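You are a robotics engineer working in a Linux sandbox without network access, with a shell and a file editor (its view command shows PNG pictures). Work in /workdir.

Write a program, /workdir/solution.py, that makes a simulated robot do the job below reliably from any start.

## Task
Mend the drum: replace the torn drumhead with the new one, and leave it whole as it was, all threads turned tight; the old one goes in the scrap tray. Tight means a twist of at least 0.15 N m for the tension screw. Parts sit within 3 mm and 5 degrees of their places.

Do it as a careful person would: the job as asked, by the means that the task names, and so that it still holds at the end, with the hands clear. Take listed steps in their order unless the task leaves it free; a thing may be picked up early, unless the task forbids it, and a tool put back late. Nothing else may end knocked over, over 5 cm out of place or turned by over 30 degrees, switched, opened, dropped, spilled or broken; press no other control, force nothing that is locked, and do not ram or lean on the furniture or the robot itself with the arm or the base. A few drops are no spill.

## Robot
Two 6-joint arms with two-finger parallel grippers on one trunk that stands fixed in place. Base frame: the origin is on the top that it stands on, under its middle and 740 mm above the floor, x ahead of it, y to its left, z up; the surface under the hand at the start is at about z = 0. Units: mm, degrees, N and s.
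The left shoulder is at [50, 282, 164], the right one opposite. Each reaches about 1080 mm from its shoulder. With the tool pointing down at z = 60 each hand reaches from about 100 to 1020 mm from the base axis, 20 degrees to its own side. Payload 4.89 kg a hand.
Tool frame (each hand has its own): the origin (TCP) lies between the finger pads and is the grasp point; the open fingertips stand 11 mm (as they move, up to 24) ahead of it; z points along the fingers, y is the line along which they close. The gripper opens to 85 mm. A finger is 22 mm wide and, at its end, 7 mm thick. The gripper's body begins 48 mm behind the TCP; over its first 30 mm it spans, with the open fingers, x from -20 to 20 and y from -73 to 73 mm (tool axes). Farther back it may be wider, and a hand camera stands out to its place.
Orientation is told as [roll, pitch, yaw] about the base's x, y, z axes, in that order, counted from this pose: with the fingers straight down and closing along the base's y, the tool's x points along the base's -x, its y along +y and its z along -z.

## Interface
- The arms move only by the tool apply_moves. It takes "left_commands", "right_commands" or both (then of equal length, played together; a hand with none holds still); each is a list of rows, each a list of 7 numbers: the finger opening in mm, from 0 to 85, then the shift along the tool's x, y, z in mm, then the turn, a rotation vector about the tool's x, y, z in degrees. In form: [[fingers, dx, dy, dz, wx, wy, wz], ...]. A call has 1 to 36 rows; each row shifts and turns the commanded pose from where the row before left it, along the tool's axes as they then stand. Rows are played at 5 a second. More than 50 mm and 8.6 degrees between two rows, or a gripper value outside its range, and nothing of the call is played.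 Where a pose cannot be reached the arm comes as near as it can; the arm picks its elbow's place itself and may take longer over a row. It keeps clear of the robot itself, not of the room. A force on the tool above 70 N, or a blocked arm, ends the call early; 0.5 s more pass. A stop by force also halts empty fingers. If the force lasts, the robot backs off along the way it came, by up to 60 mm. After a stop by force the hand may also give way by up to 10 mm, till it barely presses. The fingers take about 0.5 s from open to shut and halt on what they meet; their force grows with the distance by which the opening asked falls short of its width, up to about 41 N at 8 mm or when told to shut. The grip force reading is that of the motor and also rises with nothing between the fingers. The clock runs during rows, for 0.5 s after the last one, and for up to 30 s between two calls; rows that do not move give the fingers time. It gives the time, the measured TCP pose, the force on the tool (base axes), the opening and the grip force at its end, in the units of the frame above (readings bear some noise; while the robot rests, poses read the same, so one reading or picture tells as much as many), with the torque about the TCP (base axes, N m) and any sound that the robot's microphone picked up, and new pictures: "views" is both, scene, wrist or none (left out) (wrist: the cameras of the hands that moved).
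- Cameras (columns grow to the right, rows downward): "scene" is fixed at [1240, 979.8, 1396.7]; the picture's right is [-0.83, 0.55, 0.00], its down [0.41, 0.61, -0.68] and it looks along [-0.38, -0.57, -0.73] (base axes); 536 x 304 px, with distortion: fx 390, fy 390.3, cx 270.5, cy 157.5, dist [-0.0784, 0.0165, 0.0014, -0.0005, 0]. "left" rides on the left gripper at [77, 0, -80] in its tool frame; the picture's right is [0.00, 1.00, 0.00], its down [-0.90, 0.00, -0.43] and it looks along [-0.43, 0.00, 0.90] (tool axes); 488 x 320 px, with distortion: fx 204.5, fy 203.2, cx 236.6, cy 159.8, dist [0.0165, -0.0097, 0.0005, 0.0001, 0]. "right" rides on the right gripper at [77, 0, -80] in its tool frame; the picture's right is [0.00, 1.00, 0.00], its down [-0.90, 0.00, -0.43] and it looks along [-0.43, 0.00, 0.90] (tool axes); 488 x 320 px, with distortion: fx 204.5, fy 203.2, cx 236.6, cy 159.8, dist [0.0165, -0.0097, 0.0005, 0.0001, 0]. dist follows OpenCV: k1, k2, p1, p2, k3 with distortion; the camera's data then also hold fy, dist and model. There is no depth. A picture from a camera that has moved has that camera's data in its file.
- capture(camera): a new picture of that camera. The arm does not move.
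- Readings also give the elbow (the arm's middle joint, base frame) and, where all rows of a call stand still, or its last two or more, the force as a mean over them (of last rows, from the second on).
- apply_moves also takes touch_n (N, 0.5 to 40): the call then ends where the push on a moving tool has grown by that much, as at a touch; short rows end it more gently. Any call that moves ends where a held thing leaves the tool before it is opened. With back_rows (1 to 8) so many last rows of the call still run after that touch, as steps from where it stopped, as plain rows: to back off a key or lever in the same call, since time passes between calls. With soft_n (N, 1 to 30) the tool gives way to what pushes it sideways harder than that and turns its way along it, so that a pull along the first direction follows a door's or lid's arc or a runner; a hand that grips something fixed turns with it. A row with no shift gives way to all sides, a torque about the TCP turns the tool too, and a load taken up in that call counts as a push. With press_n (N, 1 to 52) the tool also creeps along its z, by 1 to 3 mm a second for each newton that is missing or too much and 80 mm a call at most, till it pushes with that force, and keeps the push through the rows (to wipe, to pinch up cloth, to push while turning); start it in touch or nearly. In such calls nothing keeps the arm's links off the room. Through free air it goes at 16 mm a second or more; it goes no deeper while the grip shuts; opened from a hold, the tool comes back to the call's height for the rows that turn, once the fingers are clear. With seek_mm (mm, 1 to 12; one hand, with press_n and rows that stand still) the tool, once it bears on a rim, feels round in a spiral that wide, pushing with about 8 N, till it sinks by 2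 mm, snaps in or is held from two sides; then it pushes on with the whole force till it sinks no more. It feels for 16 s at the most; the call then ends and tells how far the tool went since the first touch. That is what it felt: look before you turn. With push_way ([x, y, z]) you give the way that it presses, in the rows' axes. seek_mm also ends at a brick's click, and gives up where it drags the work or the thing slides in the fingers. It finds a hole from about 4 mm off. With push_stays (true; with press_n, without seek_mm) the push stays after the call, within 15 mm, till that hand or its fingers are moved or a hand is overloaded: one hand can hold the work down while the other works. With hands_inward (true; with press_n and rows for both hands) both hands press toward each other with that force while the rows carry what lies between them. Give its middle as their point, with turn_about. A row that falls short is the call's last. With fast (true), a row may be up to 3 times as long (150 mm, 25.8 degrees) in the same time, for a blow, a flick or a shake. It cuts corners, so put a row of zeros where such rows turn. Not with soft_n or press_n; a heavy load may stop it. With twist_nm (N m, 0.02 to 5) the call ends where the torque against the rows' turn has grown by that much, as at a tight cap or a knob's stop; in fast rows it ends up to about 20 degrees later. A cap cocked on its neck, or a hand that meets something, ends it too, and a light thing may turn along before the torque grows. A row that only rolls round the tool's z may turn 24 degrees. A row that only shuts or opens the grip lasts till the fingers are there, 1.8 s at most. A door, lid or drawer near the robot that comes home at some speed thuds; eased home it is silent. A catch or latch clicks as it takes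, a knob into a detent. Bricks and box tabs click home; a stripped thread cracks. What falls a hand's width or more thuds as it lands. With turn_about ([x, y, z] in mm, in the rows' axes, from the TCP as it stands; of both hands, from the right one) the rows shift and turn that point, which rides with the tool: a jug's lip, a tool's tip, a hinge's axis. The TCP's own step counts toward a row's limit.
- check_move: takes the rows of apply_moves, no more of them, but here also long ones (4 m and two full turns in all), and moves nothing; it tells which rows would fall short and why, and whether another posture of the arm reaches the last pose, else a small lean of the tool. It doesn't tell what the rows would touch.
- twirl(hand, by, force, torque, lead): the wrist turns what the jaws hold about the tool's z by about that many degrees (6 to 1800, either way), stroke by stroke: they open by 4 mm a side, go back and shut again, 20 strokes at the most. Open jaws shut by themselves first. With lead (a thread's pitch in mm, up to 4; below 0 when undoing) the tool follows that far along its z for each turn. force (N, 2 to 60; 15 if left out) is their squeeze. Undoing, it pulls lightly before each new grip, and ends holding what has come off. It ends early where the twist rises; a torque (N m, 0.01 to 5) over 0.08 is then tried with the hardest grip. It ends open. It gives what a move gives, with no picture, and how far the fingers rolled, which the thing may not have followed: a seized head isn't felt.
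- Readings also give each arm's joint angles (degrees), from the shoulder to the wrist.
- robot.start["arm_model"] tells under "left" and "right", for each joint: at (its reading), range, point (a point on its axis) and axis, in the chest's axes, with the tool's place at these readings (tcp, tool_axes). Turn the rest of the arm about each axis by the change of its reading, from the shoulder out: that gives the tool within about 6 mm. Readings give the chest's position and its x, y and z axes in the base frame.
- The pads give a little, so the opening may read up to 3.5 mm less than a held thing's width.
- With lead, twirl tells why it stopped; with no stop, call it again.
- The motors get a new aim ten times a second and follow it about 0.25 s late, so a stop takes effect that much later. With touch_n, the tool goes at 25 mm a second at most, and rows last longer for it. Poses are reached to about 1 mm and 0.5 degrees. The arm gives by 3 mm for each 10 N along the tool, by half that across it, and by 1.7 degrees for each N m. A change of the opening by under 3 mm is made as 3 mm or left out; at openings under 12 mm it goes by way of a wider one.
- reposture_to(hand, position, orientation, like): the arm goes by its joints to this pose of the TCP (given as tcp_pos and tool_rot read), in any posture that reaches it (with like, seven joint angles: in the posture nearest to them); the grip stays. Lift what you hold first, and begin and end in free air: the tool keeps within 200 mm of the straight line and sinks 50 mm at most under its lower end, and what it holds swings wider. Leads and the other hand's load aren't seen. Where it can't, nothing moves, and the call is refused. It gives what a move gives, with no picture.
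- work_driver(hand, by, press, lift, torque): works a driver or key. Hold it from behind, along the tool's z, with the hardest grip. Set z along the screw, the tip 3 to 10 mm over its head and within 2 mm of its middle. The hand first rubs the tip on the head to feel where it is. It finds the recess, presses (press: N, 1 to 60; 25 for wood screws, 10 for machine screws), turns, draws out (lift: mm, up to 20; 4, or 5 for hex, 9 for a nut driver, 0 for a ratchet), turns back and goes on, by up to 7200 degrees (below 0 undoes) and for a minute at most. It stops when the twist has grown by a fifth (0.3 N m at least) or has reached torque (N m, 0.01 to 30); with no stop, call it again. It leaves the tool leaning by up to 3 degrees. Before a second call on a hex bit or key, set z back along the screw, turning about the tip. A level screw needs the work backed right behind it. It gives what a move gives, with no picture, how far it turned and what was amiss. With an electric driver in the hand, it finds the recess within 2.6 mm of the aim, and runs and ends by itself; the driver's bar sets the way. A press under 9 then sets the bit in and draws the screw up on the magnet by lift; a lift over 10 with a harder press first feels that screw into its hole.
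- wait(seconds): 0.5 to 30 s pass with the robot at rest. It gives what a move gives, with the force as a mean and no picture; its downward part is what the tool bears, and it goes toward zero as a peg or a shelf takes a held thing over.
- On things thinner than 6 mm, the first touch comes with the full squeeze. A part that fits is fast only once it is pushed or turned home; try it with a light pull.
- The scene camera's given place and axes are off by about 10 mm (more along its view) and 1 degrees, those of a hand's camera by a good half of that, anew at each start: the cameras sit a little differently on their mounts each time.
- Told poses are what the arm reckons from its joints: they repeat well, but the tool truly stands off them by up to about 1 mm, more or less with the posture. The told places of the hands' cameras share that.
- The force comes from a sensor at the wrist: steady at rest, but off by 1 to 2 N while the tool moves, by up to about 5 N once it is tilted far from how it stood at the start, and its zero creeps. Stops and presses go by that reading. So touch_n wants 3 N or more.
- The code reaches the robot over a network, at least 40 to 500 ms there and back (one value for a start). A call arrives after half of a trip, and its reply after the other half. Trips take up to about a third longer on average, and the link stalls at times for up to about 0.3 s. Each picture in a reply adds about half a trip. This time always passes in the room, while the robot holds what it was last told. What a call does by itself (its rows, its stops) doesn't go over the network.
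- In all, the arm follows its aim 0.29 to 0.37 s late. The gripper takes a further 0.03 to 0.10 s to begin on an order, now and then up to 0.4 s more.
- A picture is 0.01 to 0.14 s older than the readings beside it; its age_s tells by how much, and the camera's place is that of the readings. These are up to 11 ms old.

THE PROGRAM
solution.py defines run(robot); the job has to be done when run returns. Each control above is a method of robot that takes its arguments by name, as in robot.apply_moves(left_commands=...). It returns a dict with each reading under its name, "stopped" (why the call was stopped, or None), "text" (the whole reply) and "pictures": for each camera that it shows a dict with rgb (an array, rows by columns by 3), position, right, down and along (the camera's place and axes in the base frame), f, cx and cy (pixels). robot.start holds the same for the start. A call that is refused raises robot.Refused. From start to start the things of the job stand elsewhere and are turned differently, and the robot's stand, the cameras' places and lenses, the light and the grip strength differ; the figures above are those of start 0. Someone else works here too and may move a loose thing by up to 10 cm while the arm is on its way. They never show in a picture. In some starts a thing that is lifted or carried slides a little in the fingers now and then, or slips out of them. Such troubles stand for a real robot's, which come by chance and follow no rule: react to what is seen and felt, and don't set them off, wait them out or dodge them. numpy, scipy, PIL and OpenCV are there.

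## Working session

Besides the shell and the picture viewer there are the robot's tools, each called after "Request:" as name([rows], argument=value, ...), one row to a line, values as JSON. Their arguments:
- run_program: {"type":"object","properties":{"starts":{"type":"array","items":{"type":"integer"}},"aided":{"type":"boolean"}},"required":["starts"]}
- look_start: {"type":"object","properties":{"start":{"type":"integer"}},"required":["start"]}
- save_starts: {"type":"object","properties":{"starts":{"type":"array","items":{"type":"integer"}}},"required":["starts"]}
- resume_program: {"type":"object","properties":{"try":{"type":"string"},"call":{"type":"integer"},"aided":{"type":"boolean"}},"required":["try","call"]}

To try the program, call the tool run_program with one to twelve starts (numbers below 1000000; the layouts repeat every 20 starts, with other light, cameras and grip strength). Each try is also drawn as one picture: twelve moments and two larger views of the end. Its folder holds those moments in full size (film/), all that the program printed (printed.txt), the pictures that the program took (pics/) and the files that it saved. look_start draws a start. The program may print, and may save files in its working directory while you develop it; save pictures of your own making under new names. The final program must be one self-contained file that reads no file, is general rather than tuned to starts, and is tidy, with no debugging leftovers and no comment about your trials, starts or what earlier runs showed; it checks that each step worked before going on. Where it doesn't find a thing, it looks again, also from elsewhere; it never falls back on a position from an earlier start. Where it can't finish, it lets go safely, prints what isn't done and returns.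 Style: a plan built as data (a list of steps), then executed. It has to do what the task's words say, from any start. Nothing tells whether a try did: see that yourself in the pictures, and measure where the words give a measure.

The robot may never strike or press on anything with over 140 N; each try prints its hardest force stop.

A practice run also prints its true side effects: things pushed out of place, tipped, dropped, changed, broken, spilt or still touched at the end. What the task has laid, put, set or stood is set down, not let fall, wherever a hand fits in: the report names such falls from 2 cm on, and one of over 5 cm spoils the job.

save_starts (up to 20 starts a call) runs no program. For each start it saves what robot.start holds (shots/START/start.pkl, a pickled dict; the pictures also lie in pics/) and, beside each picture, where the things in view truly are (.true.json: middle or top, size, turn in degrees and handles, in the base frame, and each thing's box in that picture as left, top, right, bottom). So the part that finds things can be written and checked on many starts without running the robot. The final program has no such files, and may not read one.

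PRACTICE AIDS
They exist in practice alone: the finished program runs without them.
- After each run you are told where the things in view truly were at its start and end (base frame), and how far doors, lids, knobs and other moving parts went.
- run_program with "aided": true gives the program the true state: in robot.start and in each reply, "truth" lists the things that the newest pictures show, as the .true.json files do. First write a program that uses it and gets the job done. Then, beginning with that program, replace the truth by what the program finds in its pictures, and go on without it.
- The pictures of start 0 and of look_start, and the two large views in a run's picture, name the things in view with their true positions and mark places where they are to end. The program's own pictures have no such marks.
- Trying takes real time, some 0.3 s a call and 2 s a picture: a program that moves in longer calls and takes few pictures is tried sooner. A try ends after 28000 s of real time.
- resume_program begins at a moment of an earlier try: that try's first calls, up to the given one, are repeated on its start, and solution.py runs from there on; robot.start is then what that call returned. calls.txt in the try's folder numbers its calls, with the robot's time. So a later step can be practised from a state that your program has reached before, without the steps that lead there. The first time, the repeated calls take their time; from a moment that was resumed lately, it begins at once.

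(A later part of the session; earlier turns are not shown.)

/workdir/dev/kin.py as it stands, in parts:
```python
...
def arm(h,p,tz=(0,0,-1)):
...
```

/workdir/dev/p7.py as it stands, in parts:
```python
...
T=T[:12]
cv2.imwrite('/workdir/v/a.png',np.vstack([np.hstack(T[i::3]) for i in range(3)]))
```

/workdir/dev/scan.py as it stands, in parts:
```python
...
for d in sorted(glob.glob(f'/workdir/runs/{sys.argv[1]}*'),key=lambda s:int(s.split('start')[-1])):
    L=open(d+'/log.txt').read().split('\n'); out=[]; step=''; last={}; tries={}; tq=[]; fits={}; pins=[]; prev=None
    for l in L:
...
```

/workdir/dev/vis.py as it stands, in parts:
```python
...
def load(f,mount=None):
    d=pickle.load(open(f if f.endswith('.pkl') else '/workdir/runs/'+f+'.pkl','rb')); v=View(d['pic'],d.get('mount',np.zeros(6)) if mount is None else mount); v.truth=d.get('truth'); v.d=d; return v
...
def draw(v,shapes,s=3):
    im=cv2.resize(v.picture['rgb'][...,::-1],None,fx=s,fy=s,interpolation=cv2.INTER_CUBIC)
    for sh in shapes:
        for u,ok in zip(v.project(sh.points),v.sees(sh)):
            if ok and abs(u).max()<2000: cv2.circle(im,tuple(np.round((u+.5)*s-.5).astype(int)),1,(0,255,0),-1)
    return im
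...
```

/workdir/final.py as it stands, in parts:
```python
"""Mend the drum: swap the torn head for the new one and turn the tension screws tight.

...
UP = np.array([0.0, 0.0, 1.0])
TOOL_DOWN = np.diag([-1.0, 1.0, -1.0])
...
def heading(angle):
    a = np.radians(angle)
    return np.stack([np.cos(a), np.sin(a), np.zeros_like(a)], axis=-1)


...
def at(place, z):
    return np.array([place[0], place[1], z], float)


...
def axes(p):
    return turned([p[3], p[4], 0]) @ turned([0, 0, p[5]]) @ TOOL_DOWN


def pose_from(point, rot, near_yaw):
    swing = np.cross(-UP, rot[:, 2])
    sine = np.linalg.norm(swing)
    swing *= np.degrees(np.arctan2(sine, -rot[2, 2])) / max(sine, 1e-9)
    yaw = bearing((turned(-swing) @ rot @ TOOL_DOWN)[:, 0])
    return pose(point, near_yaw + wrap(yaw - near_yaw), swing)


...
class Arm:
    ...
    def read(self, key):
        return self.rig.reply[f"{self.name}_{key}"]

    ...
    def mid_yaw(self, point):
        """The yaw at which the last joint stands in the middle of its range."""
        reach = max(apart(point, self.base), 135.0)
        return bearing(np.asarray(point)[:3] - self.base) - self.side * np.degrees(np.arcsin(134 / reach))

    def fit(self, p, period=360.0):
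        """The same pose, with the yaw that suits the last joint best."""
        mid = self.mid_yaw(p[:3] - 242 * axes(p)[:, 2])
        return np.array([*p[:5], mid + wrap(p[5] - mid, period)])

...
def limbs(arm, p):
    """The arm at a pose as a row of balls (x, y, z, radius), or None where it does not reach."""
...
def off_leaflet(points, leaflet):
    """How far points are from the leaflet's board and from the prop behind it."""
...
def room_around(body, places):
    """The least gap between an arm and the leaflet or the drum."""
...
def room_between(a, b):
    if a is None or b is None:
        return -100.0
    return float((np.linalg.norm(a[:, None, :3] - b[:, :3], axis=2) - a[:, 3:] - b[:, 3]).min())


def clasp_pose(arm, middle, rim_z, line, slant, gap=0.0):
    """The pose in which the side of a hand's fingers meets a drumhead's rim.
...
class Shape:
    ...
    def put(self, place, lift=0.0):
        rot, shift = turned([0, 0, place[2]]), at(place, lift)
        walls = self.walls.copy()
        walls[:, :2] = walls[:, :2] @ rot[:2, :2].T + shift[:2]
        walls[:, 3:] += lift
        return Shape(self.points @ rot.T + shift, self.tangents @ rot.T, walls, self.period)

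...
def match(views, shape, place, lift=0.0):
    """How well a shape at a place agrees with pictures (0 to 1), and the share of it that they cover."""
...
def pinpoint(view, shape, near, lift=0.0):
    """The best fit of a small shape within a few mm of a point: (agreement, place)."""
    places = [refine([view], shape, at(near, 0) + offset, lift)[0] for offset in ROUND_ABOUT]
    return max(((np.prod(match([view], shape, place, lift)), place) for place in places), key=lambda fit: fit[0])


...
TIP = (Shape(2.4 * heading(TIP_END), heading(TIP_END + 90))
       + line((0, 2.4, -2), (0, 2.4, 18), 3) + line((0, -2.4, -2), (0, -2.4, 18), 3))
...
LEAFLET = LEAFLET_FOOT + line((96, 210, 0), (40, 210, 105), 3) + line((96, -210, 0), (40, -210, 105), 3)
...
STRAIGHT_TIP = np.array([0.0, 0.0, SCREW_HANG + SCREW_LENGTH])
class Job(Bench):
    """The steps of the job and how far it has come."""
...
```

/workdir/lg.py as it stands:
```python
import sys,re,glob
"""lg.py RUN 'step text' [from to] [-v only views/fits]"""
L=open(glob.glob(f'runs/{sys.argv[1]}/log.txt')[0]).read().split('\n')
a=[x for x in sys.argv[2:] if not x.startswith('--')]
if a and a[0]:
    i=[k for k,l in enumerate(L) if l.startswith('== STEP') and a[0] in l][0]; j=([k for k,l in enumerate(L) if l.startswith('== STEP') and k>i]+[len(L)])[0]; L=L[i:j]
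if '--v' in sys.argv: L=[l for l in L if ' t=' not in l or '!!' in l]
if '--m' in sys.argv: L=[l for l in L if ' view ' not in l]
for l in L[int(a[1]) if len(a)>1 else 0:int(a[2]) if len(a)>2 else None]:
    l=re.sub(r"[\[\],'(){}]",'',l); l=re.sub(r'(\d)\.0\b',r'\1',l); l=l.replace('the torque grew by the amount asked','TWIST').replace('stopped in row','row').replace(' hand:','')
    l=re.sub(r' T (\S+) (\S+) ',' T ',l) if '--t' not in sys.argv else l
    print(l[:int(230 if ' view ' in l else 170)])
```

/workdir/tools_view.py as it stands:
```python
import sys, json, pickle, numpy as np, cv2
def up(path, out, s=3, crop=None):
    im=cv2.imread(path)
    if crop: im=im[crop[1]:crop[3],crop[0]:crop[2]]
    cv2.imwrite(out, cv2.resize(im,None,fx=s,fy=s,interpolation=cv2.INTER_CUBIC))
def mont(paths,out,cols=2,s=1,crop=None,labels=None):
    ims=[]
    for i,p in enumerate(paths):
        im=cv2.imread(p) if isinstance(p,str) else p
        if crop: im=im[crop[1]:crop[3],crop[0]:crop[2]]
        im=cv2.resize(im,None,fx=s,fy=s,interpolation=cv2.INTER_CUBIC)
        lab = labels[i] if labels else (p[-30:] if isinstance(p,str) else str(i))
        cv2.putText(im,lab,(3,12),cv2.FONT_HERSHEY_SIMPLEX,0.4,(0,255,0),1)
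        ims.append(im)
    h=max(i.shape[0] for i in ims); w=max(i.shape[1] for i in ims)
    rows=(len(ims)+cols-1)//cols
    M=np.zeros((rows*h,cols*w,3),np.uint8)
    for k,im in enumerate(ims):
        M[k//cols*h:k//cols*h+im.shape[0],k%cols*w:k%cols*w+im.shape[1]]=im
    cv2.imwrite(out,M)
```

```bash
cd /workdir/dev; cat > t1.py <<'E'
from vis import *
rows=[]
for d in sorted(glob.glob('/workdir/runs/02[34]_*')):
    L=open(d+'/log.txt').read().split('\n')
    for i,l in enumerate(L):
        if l.startswith('   pin 25') and float(l.split()[2])>.5:
            v=load(d+'/'+L[i-1].split()[2]+'.pkl'); now=v.d['pose']
            s=[t for t in v.truth if t['name']=='tension screw' and 'centre' in t and t['centre'][2]>150]
            if not s: continue
            straight=now[:3]+axes(now)@STRAIGHT_TIP
            a,seen=pinpoint(v,TIP.put([0,0,now[5]]),straight,straight[2]); tip=(at(seen,straight[2])-now[:3])@axes(now)
            c=(np.array(s[0]['centre'])-now[:3])@axes(now)
            rows.append([*tip[:2],*c,s[0]['tilt']]); print(d[-7:],L[i-1].split()[2],np.round(rows[-1],1),v.mount)
R=np.array(rows); print(R.mean(0),R.std(0))
print(s)
E
python t1.py | awk 'NR%2==1 || NR>48'
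```

```text
start20 v0320l [-1.4 -0.3  1.1 -0.2 41.4  0. ] [  1.26   0.25 -11.13   0.36   0.3    0.72]
start20 v0448l [-0.2  1.5  1.3  0.9 42.9  1. ] [  1.26   0.25 -11.13   0.36   0.3    0.72]
start22 v0345l [-1.1 -0.7  0.2 -1.4 41.8  1. ] [ 3.23  1.16  0.69  0.52  0.28 -0.4 ]
start22 v0512l [-1.6  0.7  0.1 -0.1 42.5  1. ] [ 3.23  1.16  0.69  0.52  0.28 -0.4 ]
start23 v0341r [-3.5 -1.5 -0.9 -0.1 42.6  2. ] [  1.3   -0.09 -12.27  -0.33   0.61  -0.4 ]
start23 v0489r [-0.9  1.1  0.2  0.7 42.8  2. ] [  1.3   -0.09 -12.27  -0.33   0.61  -0.4 ]
start26 v0316l [-0.5 -2.4 -0.2 -0.3 42.8  2. ] [-0.31  2.93  3.64  0.13 -0.49  0.1 ]
start26 v0434r [-0.2 -0.4 -1.   0.3 42.3  1. ] [ 3.06 -2.52  3.83  0.1   0.05  0.06]
start30 v0310r [-0.4 -1.2 -0.3 -0.3 43.   1. ] [-1.18  0.03  5.18  0.36 -1.04  0.19]
start30 v0468l [-2.6  0.3  0.8  0.6 42.4  2. ] [-5.15 -2.24 -4.77  0.5  -0.22 -0.59]
start32 v0337l [-0.5 -0.5 -0.5  0.2 42.2  2. ] [ 3.34 -3.61 -4.87  0.95  0.19  0.14]
start32 v0455l [-0.3  1.3 -0.3  1.  43.8  0. ] [ 3.34 -3.61 -4.87  0.95  0.19  0.14]
start33 v0329r [ 0.1 -0.8 -0.4 -0.6 42.9  2. ] [-4.15 -2.76 -0.29  0.27  0.58 -0.01]
start33 v0451l [-2.5  0.2 -1.6 -0.6 43.2  2. ] [ 2.73  0.6  -2.8  -0.09  0.2  -0.02]
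start34 v0314l [-1.9 -1.3  0.1 -0.8 43.   2. ] [-0.75 -4.46  8.25  0.53  0.12 -0.05]
start35 v0333l [-1.8 -1.7 -0.3 -0.7 43.1  2. ] [ 2.86  1.26 -4.96  0.42 -0.58  0.16]
start35 v0461r [-0.6  0.  -1.1  0.9 42.1  1. ] [-0.77  1.49  6.23 -0.14 -0.62 -0.5 ]
start36 v0333l [ 1.  -1.7  0.4 -0.5 43.1  2. ] [ -3.41  -1.54 -10.74  -0.    -0.21  -0.47]
start36 v0451r [-1.7  1.3 -0.6  1.  43.4  2. ] [ 5.45  0.79 -0.99  0.66 -0.68  0.06]
start37 v0351l [-2.1 -1.4 -0.7 -1.5 43.1  2. ] [ 4.94 -7.29 -5.96 -0.06  0.11 -0.12]
start37 v0472l [-0.7 -0.5  0.6 -0.2 42.5  1. ] [ 4.94 -7.29 -5.96 -0.06  0.11 -0.12]
start38 v0330l [ 0.2 -2.1 -0.1 -1.2 41.9  2. ] [ 5.56 -1.13  0.67  0.77 -0.06 -0.24]
start38 v0445l [-0.6 -0.9 -1.1 -1.1 42.5  1. ] [ 5.56 -1.13  0.67  0.77 -0.06 -0.24]
start39 v0351l [-1.8  0.4 -0.5  1.  42.8  1. ] [-9.95  5.33  0.81  0.36  0.55  0.04]
[-1.07 -0.1  -0.25  0.03 42.72  1.35] [1.04 1.15 0.68 0.81 0.57 0.59]
[{'name': 'tension screw', 'centre': [617.0, -127.0, 187.0], 'size': [25.0, 25.0, 67.0], 'yaw': -34.0, 'tilt': 2, 'foot_top_z': [153.0, 221.0]}]
```

```bash
cd /workdir; python lg.py 024_start34 'put in screw 3' 50 62 --t| cut -c1-170; python lg.py 024_start47 'seat the new' --m | cut -c1-170 | head -32
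```

```text
#416 t=958.3 l 448.8 -93.4 153.4 -0.4 0.1 59.4 F -5.41 -0.35 -1.01 T -0.04 0.26 -0.03 o 23.9 39.9 
#417 t=960.7 l 450.6 -92.7 154.5 -0.1 -0.2 118.9 F -4.8 -0.3 -1.3 T -0.06 0.13 -0.04 o 23.9 39.6 
#418 t=961.7 l 450.4 -92.5 156.5 -0.2 0.3 119 F -1.2 0.7 -0.6 T -0.1 0.05 -0.02 o 23.9 39.9 
#419 t=962.7 l 448.4 -93.2 156.7 -0.3 0.4 119 F -0.5 0.1 -0.3 T -0.01 -0.04 -0.04 o 23.9 39.2 
#420 t=963.7 l 448.4 -93.2 156.3 -0.2 -0.1 119.5 F 0 -0.3 -0.2 T 0.03 -0.05 -0.03 o 23.9 40.1 
#421 t=966.4 l 447.8 -92.8 146.1 -0.2 -0.1 119.5 F -1.2 0.3 1.1 T -0.05 -0.13 0 o 23.9 39.5 touch_n: 3.5 row 10 left TOUCH
#422 t=968.8 l 446.5 -92.9 145.9 -0.1 0.1 59 F 0.2 0.4 3.7 T -0.11 -0.07 -0.02 o 23.9 39.9 press_n: 4
#423 t=970.2 l 446.5 -92.5 146.4 -0.1 0.1 59 F -5.28 3.57 9.99 T 0.02 -0.06 -0.03 o 23.9 39.6  !! row 4 left the force on the tool passed its limit at 70 N the readings a
#424 t=971.8 l 446.2 -93 150.6 0 0.1 59 F -0.8 0.08 0.1 T 0.01 -0.09 -0.02 o 23.9 40 
#425 t=974.2 l 449.3 -92.8 152 -0.1 0.2 119 F 1.5 -1.9 -0.5 T -0.08 -0.29 -0.05 o 23.9 40.3 
#426 t=975.2 l 448.7 -93.8 152.2 -0.6 0.1 119.1 F 4.3 0.5 -0.5 T 0.05 -0.51 -0.06 o 23.9 39.2 
#427 t=976.3 l 448.2 -94.2 152.3 -0.3 0.3 119.3 F 6.2 0.7 -0.6 T 0.06 -0.56 -0.06 o 23.9 39.4 
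== STEP seat the new head call 270 
#271 t=648.9 l 339.6 326.7 399.8 -0.1 0 0.4 F -0.1 -0.1 -0.3 T 0.01 o 22 0.1 
#272 t=651.7 r 647.1 -112.2 269 -0.4 0.1 -0.2 F -0.1 0 -0.5 T -0.01 o 22.3 0 
   fit 150 0.67 1 613.9 -113.4 41.8 was 614 -113.4 41.8
#274 t=655.5 r 419 -271.4 229.9 -0.2 -0.4 90.2 F 0.2 -0.9 -0.5 T 0 o 22.3 0 
   fit 150 0.92 0.72 427.6 -371.1 0 was 427.5 -371.9 0
!! TROUBLE Troublethe hands have no room to carry the drumhead
#276 t=660.5 l 339.9 326.8 400 0 0.1 0.4 F -0.22 0.16 -0.3 T 0.02 o 22 0.1 
#277 t=661.5 r 419.1 -271.6 230 -0.1 -0.3 90.1 F 0.33 -0.74 -0.31 T 0 o 22.3 0.1 
#278 t=663.9 r 614.2 -79.8 267.7 0.3 0.3 90.1 F 0 -0.4 0.3 T -0.01 o 22.3 0.1 
   fit 150 0.73 1 614 -113.3 42 was 613.9 -113.4 41.8
#280 t=667 r 417.8 -270.7 228.7 0.1 0.1 90.1 F 0.8 -0.2 -0.6 T -0.01 o 22.3 0.1 
   fit 150 0.92 0.72 427.9 -371 0 was 427.6 -371.1 0
   clasp 190 210 20 10 -180 20 0 -180
#282 t=674.3 r 529.1 -348.5 229.9 -20.2 0 9.8 F -0.1 0 0.6 T 0.01 o 22.3 0.1 
#283 t=678.7 l 320.4 -384.8 199.3 -20.1 -9.3 13.3 F 1 0.9 0 T -0.03 o 22 0 
#284 t=686.8 l 322.6 -385.2 43.2 -20.4 -9.3 13.3 F 0.5 1.1 0.1 T -0.02 o 22 0 touch_n: 5
#284 t=686.8 r 528.9 -348.6 49.1 -20.2 0 9.9 F 0.7 -0.8 0.8 T -0.01 o 22.3 0.1 touch_n: 5
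#285 t=687.8 l 323 -385.9 40.9 -20.2 -9.7 13.3 F 1.2 1.1 0.5 T -0.05 o 22 0.1  !! the left forearm leant on something up to 7 N
#286 t=688.8 l 324 -385.4 43.3 -20.3 -9.3 13.3 F -0.2 0.9 -0.7 T 0.01 o 22 0 
#287 t=689.8 l 323.5 -385.9 42 -20.3 -9.3 13.8 F 0.1 1.7 -0.9 T -0.03 o 22 0.1 
#288 t=691.2 l 323.6 -385.9 42 -20.3 -9.3 13.8 F 0.05 1.62 -0.97 T -0.03 o 22 0.1 
#288 t=691.2 r 528.9 -348.6 49.1 -20.2 0 9.9 F 0.58 -0.69 0.75 T -0.01 o 22.3 0 
#289 t=693 l 332 -383.4 42.2 -20.3 -9.2 13.8 F -1.4 1.1 -0.6 T -0.05 o 22 0.1 
#289 t=693 r 520.4 -349.5 49 -20.2 -0.1 9.9 F 2.1 -0.2 1.1 T -0.03 o 22.3 0.1 
#290 t=694.5 l 332.1 -383.4 42.3 -20.3 -9.2 13.7 F -1.71 1.02 -0.67 T -0.05 o 22 0 
#290 t=694.5 r 520.5 -349.4 49 -20.2 -0.1 9.9 F 2.58 -0.16 1.08 T -0.04 o 22.3 0.1 
#291 t=695.6 l 332.2 -384.2 41.9 -20.3 -9.1 13.7 F -4.3 0.3 -0.8 T -0.06 o 22 0.4 
#291 t=695.6 r 520.3 -349.7 49.3 -19.8 -0.2 10 F 4.3 0.6 1.2 T -0.01 o 22.3 0 
#292 t=697 l 332.2 -384.2 41.8 -20.3 -9.1 13.7 F -3.99 0.38 -0.82 T -0.05 o 22 0.2 
#292 t=697 r 520.2 -349.7 49.3 -19.9 -0.3 10 F 4.13 0.64 1.09 T -0.02 o 22.3 0.1 
#293 t=698 l 332.2 -384.3 42.2 -20.3 -9 13.5 F -6.6 0.2 -0.9 T -0.16 o 22 0 
```

```bash
cd /workdir/dev; cat > t2.py <<'E'
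from vis import *
NAMES=sum([[n]*c for n,c in (('col',4),('sho',3),('upper',21),('elbow',4),('fore',14),('w1',6),('w2',6),('hand',8),('cam',3),('body',4))],[])
def why(arm,p,P):
    b=limbs(arm,p)
    if b is None: return 'none'
    l=off_leaflet(b[:,:3],P['leaflet'])-b[:,3]; i=l.argmin(); return f'{NAMES[i]} {l[i]:.0f} at {np.round(b[i,:3])} all {room_around(b,P):.0f}'
J=Job(Rb)
if __name__=='__main__':
  v=load('024_start47/v0281r'); P=v.d['state']['places']; print(P)
  rot=Rotation.from_euler('xyz',[-20.2,-9.7,13.3],degrees=True).as_matrix()@TOOL_DOWN; pl=J.left.fit(pose_from([323,-385.9,40.9],rot,0))
  rot=Rotation.from_euler('xyz',[-20.2,0,9.9],degrees=True).as_matrix()@TOOL_DOWN; pr=J.right.fit(pose_from([528.9,-348.6,49.1],rot,0))
  print(why(J.left,pl,P),'|',why(J.right,pr,P),room_between(limbs(J.left,pl),limbs(J.right,pr)))
  A,B=limbs(J.left,pl),limbs(J.right,pr); D=np.linalg.norm(A[:,None,:3]-B[:,:3],axis=2)-A[:,3:]-B[:,3]; i,j=np.unravel_index(D.argmin(),D.shape); print(NAMES[i],NAMES[j])
  P=load(sorted(glob.glob('/workdir/runs/024_start48/v0*.pkl'))[-1]).d['state']['places']; print(P)
  src=at(P['new head'],31)
  for line in range(0,240,15):
    sl=list(itertools.product((0,10,-10,20,-20,30,-30),(0,10,-10,20,-20),(-180,0)))
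    best=[]
    bodies=[[limbs(arm,arm.fit(clasp_pose(arm,src,31,line,s,8))) for s in sl] for arm in J.arms]
    L,R=([room_around(b,P) for b in row] for row in bodies)
    o=[(min(L[a],R[b],room_between(bodies[0][a],bodies[1][b]),30)-.01*(np.abs(sl[a][:2]).sum()+np.abs(sl[b][:2]).sum()),sl[a],sl[b]) for a in range(len(sl)) for b in range(len(sl)) if min(L[a],R[b])>0]
    print(line,round(max(L)),round(max(R)),max(o) if o else '')
E
python t2.py
```

```text
{'drum': array([ 613.99, -113.33,   42.01]), 'new head': array([ 427.63, -371.06,    0.  ]), 'stand': array([463.9 ,  14.46,  17.49]), 'tray': array([455.58, 230.72,   5.7 ]), 'leaflet': array([ 199.07, -111.69,   -1.5 ]), 'hoop': array([214.74, 239.42,  -2.82]), 'old head': array([455.99, 231.48,   0.  ])}
w2 1 at [ 222. -222.  224.] all 1 | upper 13 at [  86. -281.  280.] all 13 38.974550098667294
w1 w2
{'drum': array([ 585.33, -145.45,   -2.58]), 'new head': array([ 409.91, -388.9 ,    0.  ]), 'stand': array([560.85,  12.82,   1.21]), 'tray': array([458.36, 212.15,  16.75]), 'leaflet': array([ 197.25, -147.72,   -3.  ]), 'hoop': array([214.45, 194.49,  -1.96]), 'old head': array([456.23, 210.25,   0.  ])}
0 47 8 (np.float64(7.121705554360707), (-30, 10, 0), (-30, -20, 0))
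15 61 6 (np.float64(5.128745381702788), (-10, 10, 0), (-30, -20, 0))
30 74 0 
45 83 -12 
60 79 -35 
75 82 -40 
90 91 -31 
105 86 -21 
120 88 -13 
135 75 -7 
150 78 -2 
165 74 2 (np.float64(0.5632124690117948), (0, 10, 0), (30, -10, 0))
180 67 8 (np.float64(4.833863775624238), (20, 0, 0), (30, 0, -180))
195 60 14 (np.float64(7.609433452144242), (30, -10, 0), (30, 10, -180))
210 59 21 (np.float64(12.339227435478268), (30, -10, -180), (20, 10, -180))
225 61 25 (np.float64(15.196941196059836), (30, -20, 0), (10, 20, -180))
```

```bash
cd /workdir/dev; cat > t3.py <<'E'
from vis import *
for d in sorted(glob.glob('/workdir/runs/02[34]_*')):
    fs=sorted(glob.glob(d+'/v0*.pkl')); T=None
    for f in fs[:14]:
        v=load(f); t=[t for t in v.truth if 'leaflet' in t['name'] and 'centre' in t]
        if t: T=t[0]; break
    P=load(fs[16]).d['state']['places']
    print(d[-7:],P['leaflet'],T and (T['centre'],T['yaw']-90,T['size']), [f[-10:-4] for f in fs[:2]])
v=[load('024_start48/'+n) for n in ('v0002l','v0003r')]; P=load(sorted(glob.glob('/workdir/runs/024_start48/v0*.pkl'))[-1]).d['state']['places']
cv2.imwrite('/workdir/v/a.png',np.hstack([draw(x,[LEAFLET.put(P['leaflet'])],2) for x in v]))
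E
python t3.py
```

```text
start20 [202.  -76.2   0. ] ([200.0, -75.0, 133.0], 0.0, [420.0, 193.0, 265.0]) ['v0002l', 'v0003r']
start21 [203.94 -73.87   1.5 ] ([201.0, -77.0, 133.0], 1.0, [420.0, 193.0, 265.0]) ['v0002l', 'v0003r']
start22 [202. -76.   0.] ([200.0, -75.0, 133.0], 0.0, [420.0, 193.0, 265.0]) ['v0002l', 'v0003r']
start23 [205.   -60.08   0.  ] ([203.0, -60.0, 133.0], 0.0, [420.0, 193.0, 265.0]) ['v0002l', 'v0003r']
start24 [198.25 -85.82   1.5 ] ([198.0, -86.0, 133.0], 2.0, [420.0, 193.0, 265.0]) ['v0002l', 'v0003r']
start25 [202.     8.45   0.  ] ([199.0, 8.0, 133.0], 1.0, [420.0, 193.0, 265.0]) ['v0002l', 'v0003r']
start26 [200.43 -59.6   -1.5 ] ([200.0, -60.0, 133.0], -1.0, [420.0, 193.0, 265.0]) ['v0002l', 'v0003r']
start27 [ 199.07 -112.29   -1.5 ] ([198.0, -111.0, 133.0], -1.0, [420.0, 193.0, 265.0]) ['v0002l', 'v0003r']Traceback (most recent call last):
  File "/workdir/dev/t3.py", line 7, in <module>
    P=load(fs[16]).d['state']['places']
           ~~^^^^
IndexError: list index out of range
```

View /workdir/v/a.png

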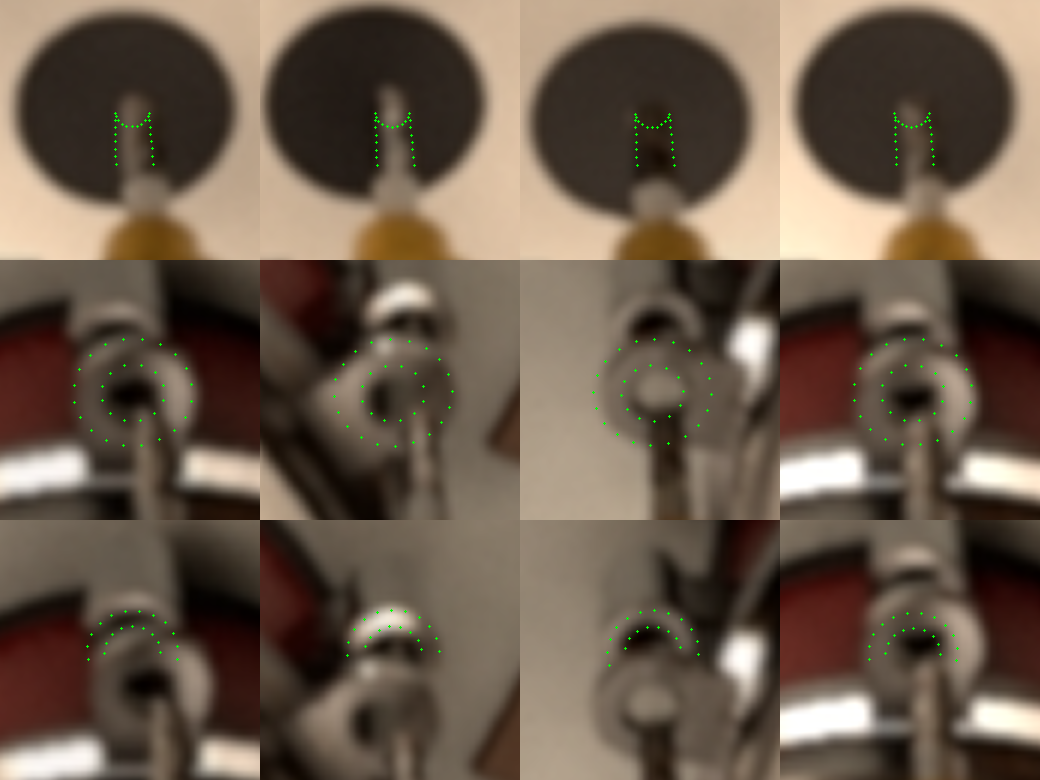

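```bash
cd /workdir/dev; sed -i 's/fs\[16\]/fs[-1]/; s/, \[f\[-10:-4\] for f in fs\[:2\]\]//; s/,T\[.size.\]//; s/02\[34\]_/024_/' t3.py; python t3.py
```

```text
start30 [202.   -25.98   0.  ] ([200.0, -25.0, 133.0], 0.0)
start31 [200.48 -57.48  -1.5 ] ([199.0, -60.0, 133.0], -1.0)
start32 [199.43 -97.84  -1.5 ] ([197.0, -98.0, 133.0], -1.0)
start33 [205.   -73.93   0.  ] ([200.0, -75.0, 133.0], 0.0)
start34 [198.3  -87.94   1.5 ] ([197.0, -88.0, 133.0], 2.0)
start35 [202.   -73.88   0.  ] ([200.0, -75.0, 133.0], 0.0)
start36 [202.   -81.75   0.  ] ([199.0, -82.0, 133.0], 0.0)
start37 [211. -88.   0.] ([207.0, -88.0, 133.0], 0.0)
start38 [200.9  -41.74  -1.5 ] ([197.0, -43.0, 133.0], -1.0)
start39 [197.32 -63.75  -1.5 ] ([199.0, -65.0, 133.0], 0.0)
start47 [ 199.07 -111.69   -1.5 ] ([198.0, -111.0, 133.0], -1.0)
start48 [ 197.25 -147.72   -3.  ] ([205.0, -152.0, 133.0], 0.0)
```

View /workdir/v/a.png

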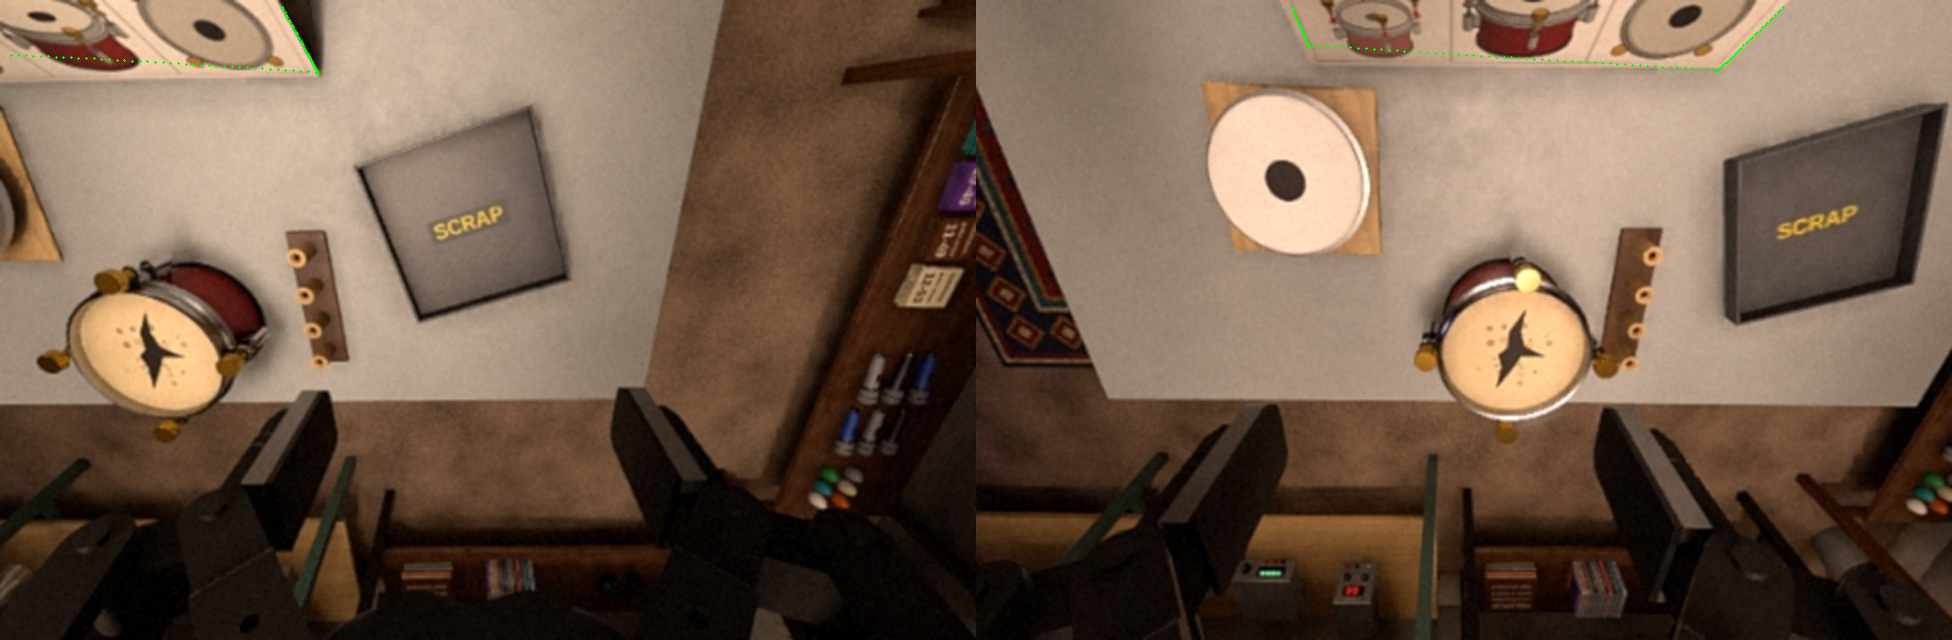

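```bash
cd /workdir/dev; cat > t4.py <<'E'
from vis import *
for d in sorted(glob.glob(f'/workdir/runs/{sys.argv[1]}*')):
    last={}
    for f in sorted(glob.glob(d+'/v0*.pkl')):
        D=pickle.load(open(f,'rb'))
        for t in D['truth'] or []:
            if t['name'] in('drum leaflet','scrap tray','screw stand','drumhead stand') and 'centre' in t:
                p=np.array([*t['centre'][:2],t['yaw']]); n=t['name']
                if n in last and np.abs(p-last[n][0]).max()>(1.5 if 'leaf' in n else 3.5): print(d[-7:],n,last[n],'->',p,f[-10:-4],D['step'])
                last[n]=(p,f[-10:-4])
E
python t4.py 024; python t4.py 023
```

```text
start30 drum leaflet (array([200., -25.,  90.]), 'v0207l') -> [204. -25.  91.] v0219r lay the hoop aside
start30 drum leaflet (array([204., -25.,  91.]), 'v0219r') -> [210. -23.  92.] v0232l put the torn head in the scrap tray
start38 drum leaflet (array([197., -43.,  89.]), 'v0272r') -> [204. -45.  91.] v0290r seat the new head
start47 drum leaflet (array([ 198., -111.,   89.]), 'v0281r') -> [ 196. -112.   89.] v0301r seat the new head
```

```bash
cd /workdir; python lg.py 024_start30 'lay the hoop' --m | cut -c1-120 | head -24; python lg.py 024_start38 'seat the new' --m | cut -c1-120 | head -14; cd dev; cat > t5.py <<'E'
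from t2 import *
import re
def trace(run,a,b,leaf):
    L=open(f'/workdir/runs/{run}/log.txt').read().split('\n'); P=load(sorted(glob.glob(f'/workdir/runs/{run}/v0*.pkl'))[20]).d['state']['places']; P['leaflet']=np.array(leaf,float)
    for l in L:
        m=re.match(r'#(\d+) t=\S+ ([lr]) (\[.*?\]) (\[.*?\])',l)
        if m and a<=int(m[1])<=b:
            arm=J.left if m[2]=='l' else J.right; rot=Rotation.from_euler('xyz',eval(m[4]),degrees=True).as_matrix()@TOOL_DOWN; p=arm.fit(pose_from(eval(m[3]),rot,0))
            print(m[1],m[2],np.round(p),why(arm,p,P))
if __name__=='__main__':
    trace('024_start30',207,232,[200,-25,0]); trace('024_start38',272,280,[197,-43,-1])
E
python t5.py
```

```text
== STEP lay the hoop aside call 214 
#215 t=538.5 l 337.3 328 399.4 -0.2 -0.1 0.2 F 0.2 0.5 -0.6 T 0.01 o 38.3 0.1 
#216 t=541.2 r 605.7 -466.9 258.7 0.3 0.1 -0.2 F -0.1 -0.5 -0.7 T 0.01 o 38.3 0 
#218 t=544.7 r 612.2 -47.1 282.9 -0.3 0 -0.2 F -0.1 -0.8 -0.1 T -0.01 o 38.3 0 
   fit 150 0.75 1 575.8 -46 -32.6 was 579.5 -46.7 -33.8
#220 t=547.1 r 593.2 -126.8 228.6 0.1 0.1 12.6 F -0.2 -0.3 -0.1 T 0.02 o 25.6 0 
#221 t=552 r 593.4 -126.1 127.4 0 0.2 12.5 F -0.2 -0.3 0.2 T 0.03 o 25.6 0 touch_n: 5
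#222 t=553.4 r 593.4 -126.2 127.7 0 0.1 12 F -0.06 -0.4 0.51 T -0.05 o 4.9 34.9 
#223 t=555.4 r 593.9 -125.6 157.5 -0.3 0.1 12 F -0.2 -0.4 -2.5 T 0 o 4.9 34.7 
#224 t=558.6 r 604.8 -546.7 230.1 0 0 11.2 F -0.1 0 -1.9 T -0.01 o 4.9 34.4 
#225 t=566.6 r 606 -545.2 50 0 0 11.2 F -0.4 -0.4 -1.7 T 0 o 4.9 35 touch_n: 5
#226 t=569.7 r 605.7 -545.2 37.6 0.2 0 11.2 F 0 -0.4 0.1 T 0.02 o 4.3 34.2 touch_n: 5 row 12 right TOUCH
#227 t=571.1 r 605.7 -545.2 37.6 0.2 -0.1 11.2 F 0.14 -0.46 0.47 T 0.01 o 24.8 0 
#228 t=573.4 r 615.4 -458.9 230 -0.5 0.1 11.2 F 0 -0.3 -0.2 T 0.02 o 24.8 0.1 
   fit 150 0.73 1 588 -465 -31 was 590 -465 -33.8
== STEP seat the new head call 267 
#268 t=621 l 340.3 328.5 399.1 -0.1 -0.1 -0.3 F 0.1 -0.6 0.2 T -0.01 o 22.1 0 
#269 t=623.5 r 590.1 -108 268.4 -0.4 0.2 0.4 F 0.2 -0.2 -0.8 T -0.01 o 22.4 0.1 
   fit 150 0.72 1 556.7 -109.4 -19.7 was 556.2 -108.8 -19.4
#271 t=626.1 r 438.2 -335 229.8 0.3 -0.3 -0.1 F 1.1 -0.3 0.6 T -0.02 o 22.4 0.1 
   fit 150 0.84 1 407.5 -336 0 was 407.1 -335.7 0
   clasp 30 30 0 0 -180 0 0 -180
#273 t=637.1 r 318.5 -387.7 230 0.2 0.1 -149.9 F 0.8 0.6 -0.4 T 0 o 22.4 0 
#274 t=641.8 l 495.6 -284.6 229.7 -0.1 0 -150.4 F -0.6 -0.2 0.2 T -0.01 o 22.1 0.1 
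#275 t=649.4 l 497.2 -284 56.2 0.1 0 -150.2 F -0.3 -0.4 0.5 T 0.03 o 22.1 0 touch_n: 5
#275 t=649.4 r 317.2 -387.6 56.3 0.2 0.1 -149.7 F 0.6 -0.2 0 T 0.01 o 22.4 0 touch_n: 5
#276 t=650.3 r 317.2 -387.6 56.3 -0.3 -0.5 -150.2 F 0.6 0.3 -0.2 T 0.01 o 22.4 0 
#277 t=651.1 r 318.7 -388 55.7 -0.3 0.1 -150.2 F 0.5 0.4 -0.4 T 0 o 22.4 0 
#278 t=652 r 317.5 -387.9 55.1 0.2 0.1 -149.7 F 0.3 0.3 -0.1 T 0 o 22.4 0.1 
208 l [638. 159. 231.  -0.   0. -95.] upper 71 at [ 76. 275. 296.] all 71
209 l [638. 158. 135.   0.   0. -95.] upper 63 at [ 86. 273. 292.] all 63
210 l [638. 158. 120.   0.   0. -95.] upper 60 at [ 96. 271. 309.] all 60
211 l [638. 158. 123.   0.   0. -95.] upper 61 at [ 95. 271. 310.] all 61
212 l [640. 158. 124.   0.   0. -95.] upper 61 at [ 96. 271. 310.] all 61
213 l [641. 158.  86.   0.   0. -95.] upper 55 at [103. 270. 306.] all 55
214 l [640. 158.  85.   0.   0. -95.] upper 55 at [102. 270. 306.] all 55
215 l [337. 328. 399.  -0.  -0.   0.] sho 88 at [ 82. 284. 164.] all 88
216 r [ 606. -467.  259.    0.    0.   -0.] upper 17 at [ 116. -293.  263.] all 17
218 r [612. -47. 283.  -0.   0.  -0.] upper 55 at [  64. -269.  312.] all 55
220 r [ 593. -127.  229.    0.    0.   13.] upper 58 at [  58. -277.  299.] all 58
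221 r [ 593. -126.  127.   -0.    0.   13.] upper 45 at [  70. -273.  295.] all 45
222 r [ 593. -126.  128.   -0.    0.   12.] upper 45 at [  70. -274.  295.] all 45
223 r [ 594. -126.  158.   -0.    0.   12.] upper 50 at [  66. -275.  296.] all 50
224 r [ 605. -547.  230.    0.   -0.   11.] upper 19 at [ 137. -304.  263.] all 19
225 r [ 606. -545.   50.    0.   -0.   11.] upper 24 at [ 148. -310.  238.] all 24
226 r [ 606. -545.   38.    0.    0.   11.] upper 25 at [ 150. -311.  238.] all 25
227 r [ 606. -545.   38.    0.   -0.   11.] upper 25 at [ 150. -311.  238.] all 25
228 r [ 615. -459.  230.   -1.    0.   11.] upper 17 at [ 116. -293.  263.] all 17
230 r [ 340. -288.  399.    0.   -0.    0.] sho 54 at [  61. -282.  164.] all 54
231 l [477. 344. 289.  -0.   0.   0.] upper 82 at [ 64. 281. 242.] all 82
273 r [ 318. -388.  230.   -0.   -0. -150.] sho 23 at [ 116. -294.  164.] all 23
274 l [ 496. -285.  230.    0.    0. -150.] upper 42 at [ 87. 178. 330.] all 42
275 l [ 497. -284.   56.   -0.   -0. -150.] upper 28 at [ 94. 171. 317.] all 28
275 r [ 317. -388.   56.   -0.   -0. -150.] upper 22 at [  85. -280.  236.] all 22
276 r [ 317. -388.   56.    0.    1. -150.] upper 22 at [  85. -280.  237.] all 22
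277 r [ 319. -388.   56.    0.    0. -150.] upper 21 at [  86. -281.  237.] all 21
278 r [ 318. -388.   55.   -0.   -0. -150.] upper 22 at [  85. -280.  237.] all 22
279 l [ 497. -284.   57.   -0.   -0. -150.] upper 28 at [ 94. 171. 317.] all 28
279 r [ 317. -388.   55.   -0.   -0. -150.] upper 22 at [  85. -280.  237.] all 22
280 l [ 490. -289.   56.   -0.   -0. -150.] upper 30 at [ 92. 171. 317.] all 30
280 r [ 326. -383.   56.   -0.   -0. -150.] sho 22 at [ 111. -292.  164.] all 22
```

```bash
cd /workdir; ls runs/024_start30/film | head -20; python -c "
import cv2
im=cv2.imread('runs/024_start30/film.png'); print(im.shape)
import glob
fs=sorted(glob.glob('runs/024_start30/film/*')); print([cv2.imread(f).shape for f in fs if f.endswith('png')][:14])"
```

```text
00_0s.png
01_39s.png
02_100s.png
03_147s.png
04_214s.png
05_340s.png
06_475s.png
07_744s.png
08_875s.png
09_1023s.png
10_1264s.png
11_1471s.png
(1000, 1280, 3)
[(400, 640, 3), (400, 640, 3), (400, 640, 3), (400, 640, 3), (400, 640, 3), (400, 640, 3), (400, 640, 3), (400, 640, 3), (400, 640, 3), (400, 640, 3), (400, 640, 3), (400, 640, 3)]
```

View /workdir/runs/024_start30/film.png

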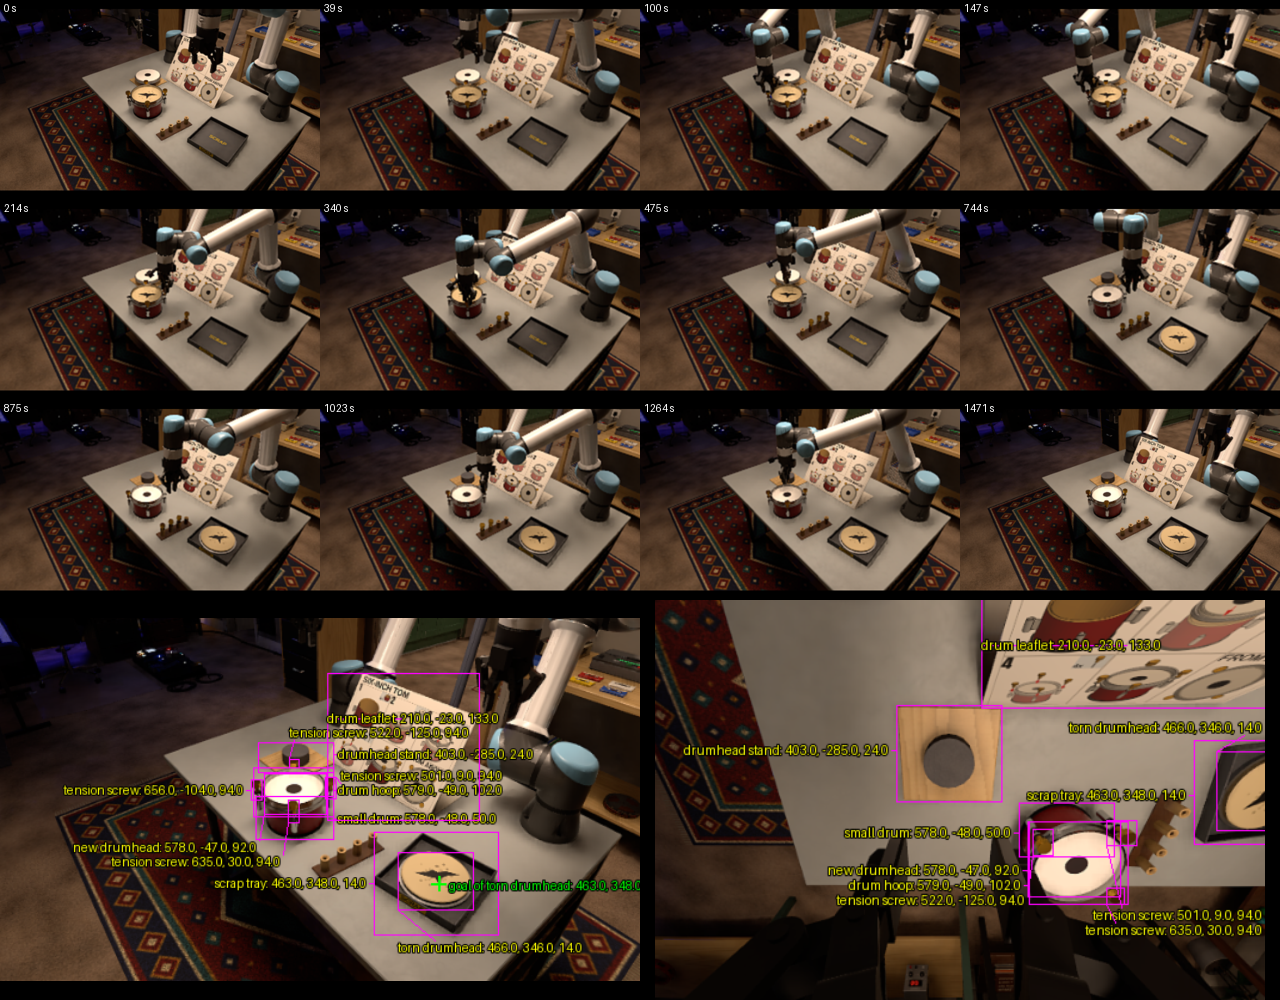

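```bash
cd /workdir/dev; cat > t6.py <<'E'
from t2 import *
import re,vis
G=vis.__dict__
def poses(d):
    out=[]; last={}
    for l in open(d+'/log.txt'):
        m=re.match(r'#(\d+) t=\S+ ([lr]) (\[.*?\]) (\[.*?\])',l)
        if m:
            arm=J.left if m[2]=='l' else J.right; rot=Rotation.from_euler('xyz',eval(m[4]),degrees=True).as_matrix()@TOOL_DOWN; p=arm.fit(pose_from(eval(m[3]),rot,0))
            if arm not in last or np.abs(p-last[arm])[:5].max()>3: out.append((int(m[1]),arm,p)); last[arm]=p
    return out
for d in sorted(glob.glob('/workdir/runs/02[34]_*')):
    T=[t for f in sorted(glob.glob(d+'/v0*.pkl'))[:14] for t in pickle.load(open(f,'rb'))['truth'] if 'leaflet' in t['name'] and 'centre' in t][0]; leaf=np.array([*T['centre'][:2],T['yaw']-90.])
    res={}
    for n,arm,p in poses(d):
        if arm is not J.right: continue
        p=p.copy(); p[5]=arm.mid_yaw(p[:3]-242*axes(p)[:,2]); inward=arm.side*np.cross(UP,heading(p[5]))
        for end in (138,158):
            for hw in (170,210,0):
                G['LEAFLET_PLATES']=((96.,210.),(-96.,hw)) if hw else ((96.,210.),)
                g=off_leaflet(np.array([arm.base+end*inward]),leaf)[0]-60
                res[end,hw]=min(res.get((end,hw),(999,)),(round(g),n,round(p[5])))
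    print(d[-2:],leaf,' '.join(f'{k}:{v[0]}' for k,v in res.items()),res[158,210][1:])
E
python t6.py
```

```text
20 [200. -75.   0.] (138, 170):16 (138, 210):6 (138, 0):64 (158, 170):7 (158, 210):5 (158, 0):63 (264, -4)
21 [201. -77.   1.] (138, 170):23 (138, 210):16 (138, 0):73 (158, 170):16 (158, 210):15 (158, 0):72 (85, -1)
22 [200. -75.   0.] (138, 170):13 (138, 210):3 (138, 0):61 (158, 170):4 (158, 210):1 (158, 0):60 (286, -5)
23 [203. -60.   0.] (138, 170):20 (138, 210):1 (138, 0):59 (158, 170):6 (158, 210):-3 (158, 0):55 (280, -8)
24 [198. -86.   2.] (138, 170):20 (138, 210):17 (138, 0):74 (158, 170):16 (158, 210):16 (158, 0):73 (16, -1)
25 [199.   8.   1.] (138, 170):80 (138, 210):49 (138, 0):94 (158, 170):64 (158, 210):35 (158, 0):85 (16, -1)
26 [200. -60.  -1.] (138, 170):16 (138, 210):-6 (138, 0):52 (158, 170):1 (158, 210):-11 (158, 0):49 (264, -8)
27 [ 198. -111.   -1.] (138, 170):8 (138, 210):8 (138, 0):65 (158, 170):8 (158, 210):8 (158, 0):65 (238, -1)
28 [ 205. -152.    0.] (138, 170):18 (138, 210):18 (138, 0):75 (158, 170):18 (158, 210):18 (158, 0):74 (16, -1)
29 [197. -29.  -1.] (138, 170):47 (138, 210):20 (138, 0):71 (158, 170):32 (158, 210):10 (158, 0):66 (234, -1)
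30 [200. -25.   0.] (138, 170):38 (138, 210):2 (138, 0):38 (158, 170):19 (158, 210):-18 (158, 0):21 (285, -21)
31 [199. -60.  -1.] (138, 170):27 (138, 210):10 (138, 0):67 (158, 170):17 (158, 210):9 (158, 0):66 (16, 0)
32 [197. -98.  -1.] (138, 170):8 (138, 210):6 (138, 0):64 (158, 170):6 (158, 210):6 (158, 0):64 (16, -1)
33 [200. -75.   0.] (138, 170):10 (138, 210):-1 (138, 0):58 (158, 170):0 (158, 210):-3 (158, 0):56 (269, -6)
34 [197. -88.   2.] (138, 170):12 (138, 210):9 (138, 0):67 (158, 170):7 (158, 210):7 (158, 0):65 (257, -4)
35 [200. -75.   0.] (138, 170):15 (138, 210):5 (138, 0):63 (158, 170):6 (158, 210):4 (158, 0):62 (273, -4)
36 [199. -82.   0.] (138, 170):11 (138, 210):4 (138, 0):62 (158, 170):4 (158, 210):3 (158, 0):61 (272, -4)
37 [207. -88.   0.] (138, 170):14 (138, 210):10 (138, 0):68 (158, 170):9 (158, 210):8 (158, 0):66 (295, -5)
38 [197. -43.  -1.] (138, 170):22 (138, 210):-16 (138, 0):26 (158, 170):2 (158, 210):-36 (158, 0):13 (273, -24)
39 [199. -65.   0.] (138, 170):19 (138, 210):3 (138, 0):61 (158, 170):7 (158, 210):1 (158, 0):60 (288, -4)
47 [ 198. -111.   -1.] (138, 170):7 (138, 210):7 (138, 0):65 (158, 170):7 (158, 210):7 (158, 0):65 (16, -1)
48 [ 205. -152.    0.] (138, 170):18 (138, 210):18 (138, 0):75 (158, 170):18 (158, 210):18 (158, 0):74 (16, 0)
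```

```bash
cd /workdir/dev; cat > t7.py <<'E'
from vis import *
ims=[]
for run in ('024_start32','024_start35','024_start48','024_start36'):
  for f in sorted(glob.glob(f'/workdir/runs/{run}/v0*l.pkl')):
    v=load(f)
    if v.d['step'].startswith('lay') and v.d['pose'][0]<330:
        T=[t for t in v.truth if 'leaflet' in t['name'] and 'centre' in t][0]; leaf=np.array([*T['centre'][:2],T['yaw']-90.])
        sh=line((96,210,0),(-45,210,265),12)+line((-96,170,0),(-45,170,265),12)+line((-96,170,0),(-96,-170,0),12)
        v.picture['rgb']=(255*(v.picture['rgb']/255)**.55).astype(np.uint8)
        ims.append(draw(v,[sh.put(leaf)],2)[:440]); print(f,v.d['pose']); break
cv2.imwrite('/workdir/v/a.png',np.vstack([np.hstack(ims[:2]),np.hstack(ims[2:4])]))
E
python t7.py
```

```text
/workdir/runs/024_start32/v0235l.pkl [215.2  223.   259.8   -0.19  -0.31 -88.3 ]
/workdir/runs/024_start35/v0229l.pkl [215.1 237.7 259.8  -0.   -0.1 -90.2]
/workdir/runs/024_start48/v0217l.pkl [215.7 179.7 258.3  -0.2  -0.1 -88.6]
/workdir/runs/024_start36/v0227l.pkl [231.4 254.9 260.5   0.   -0.3   0. ]
```

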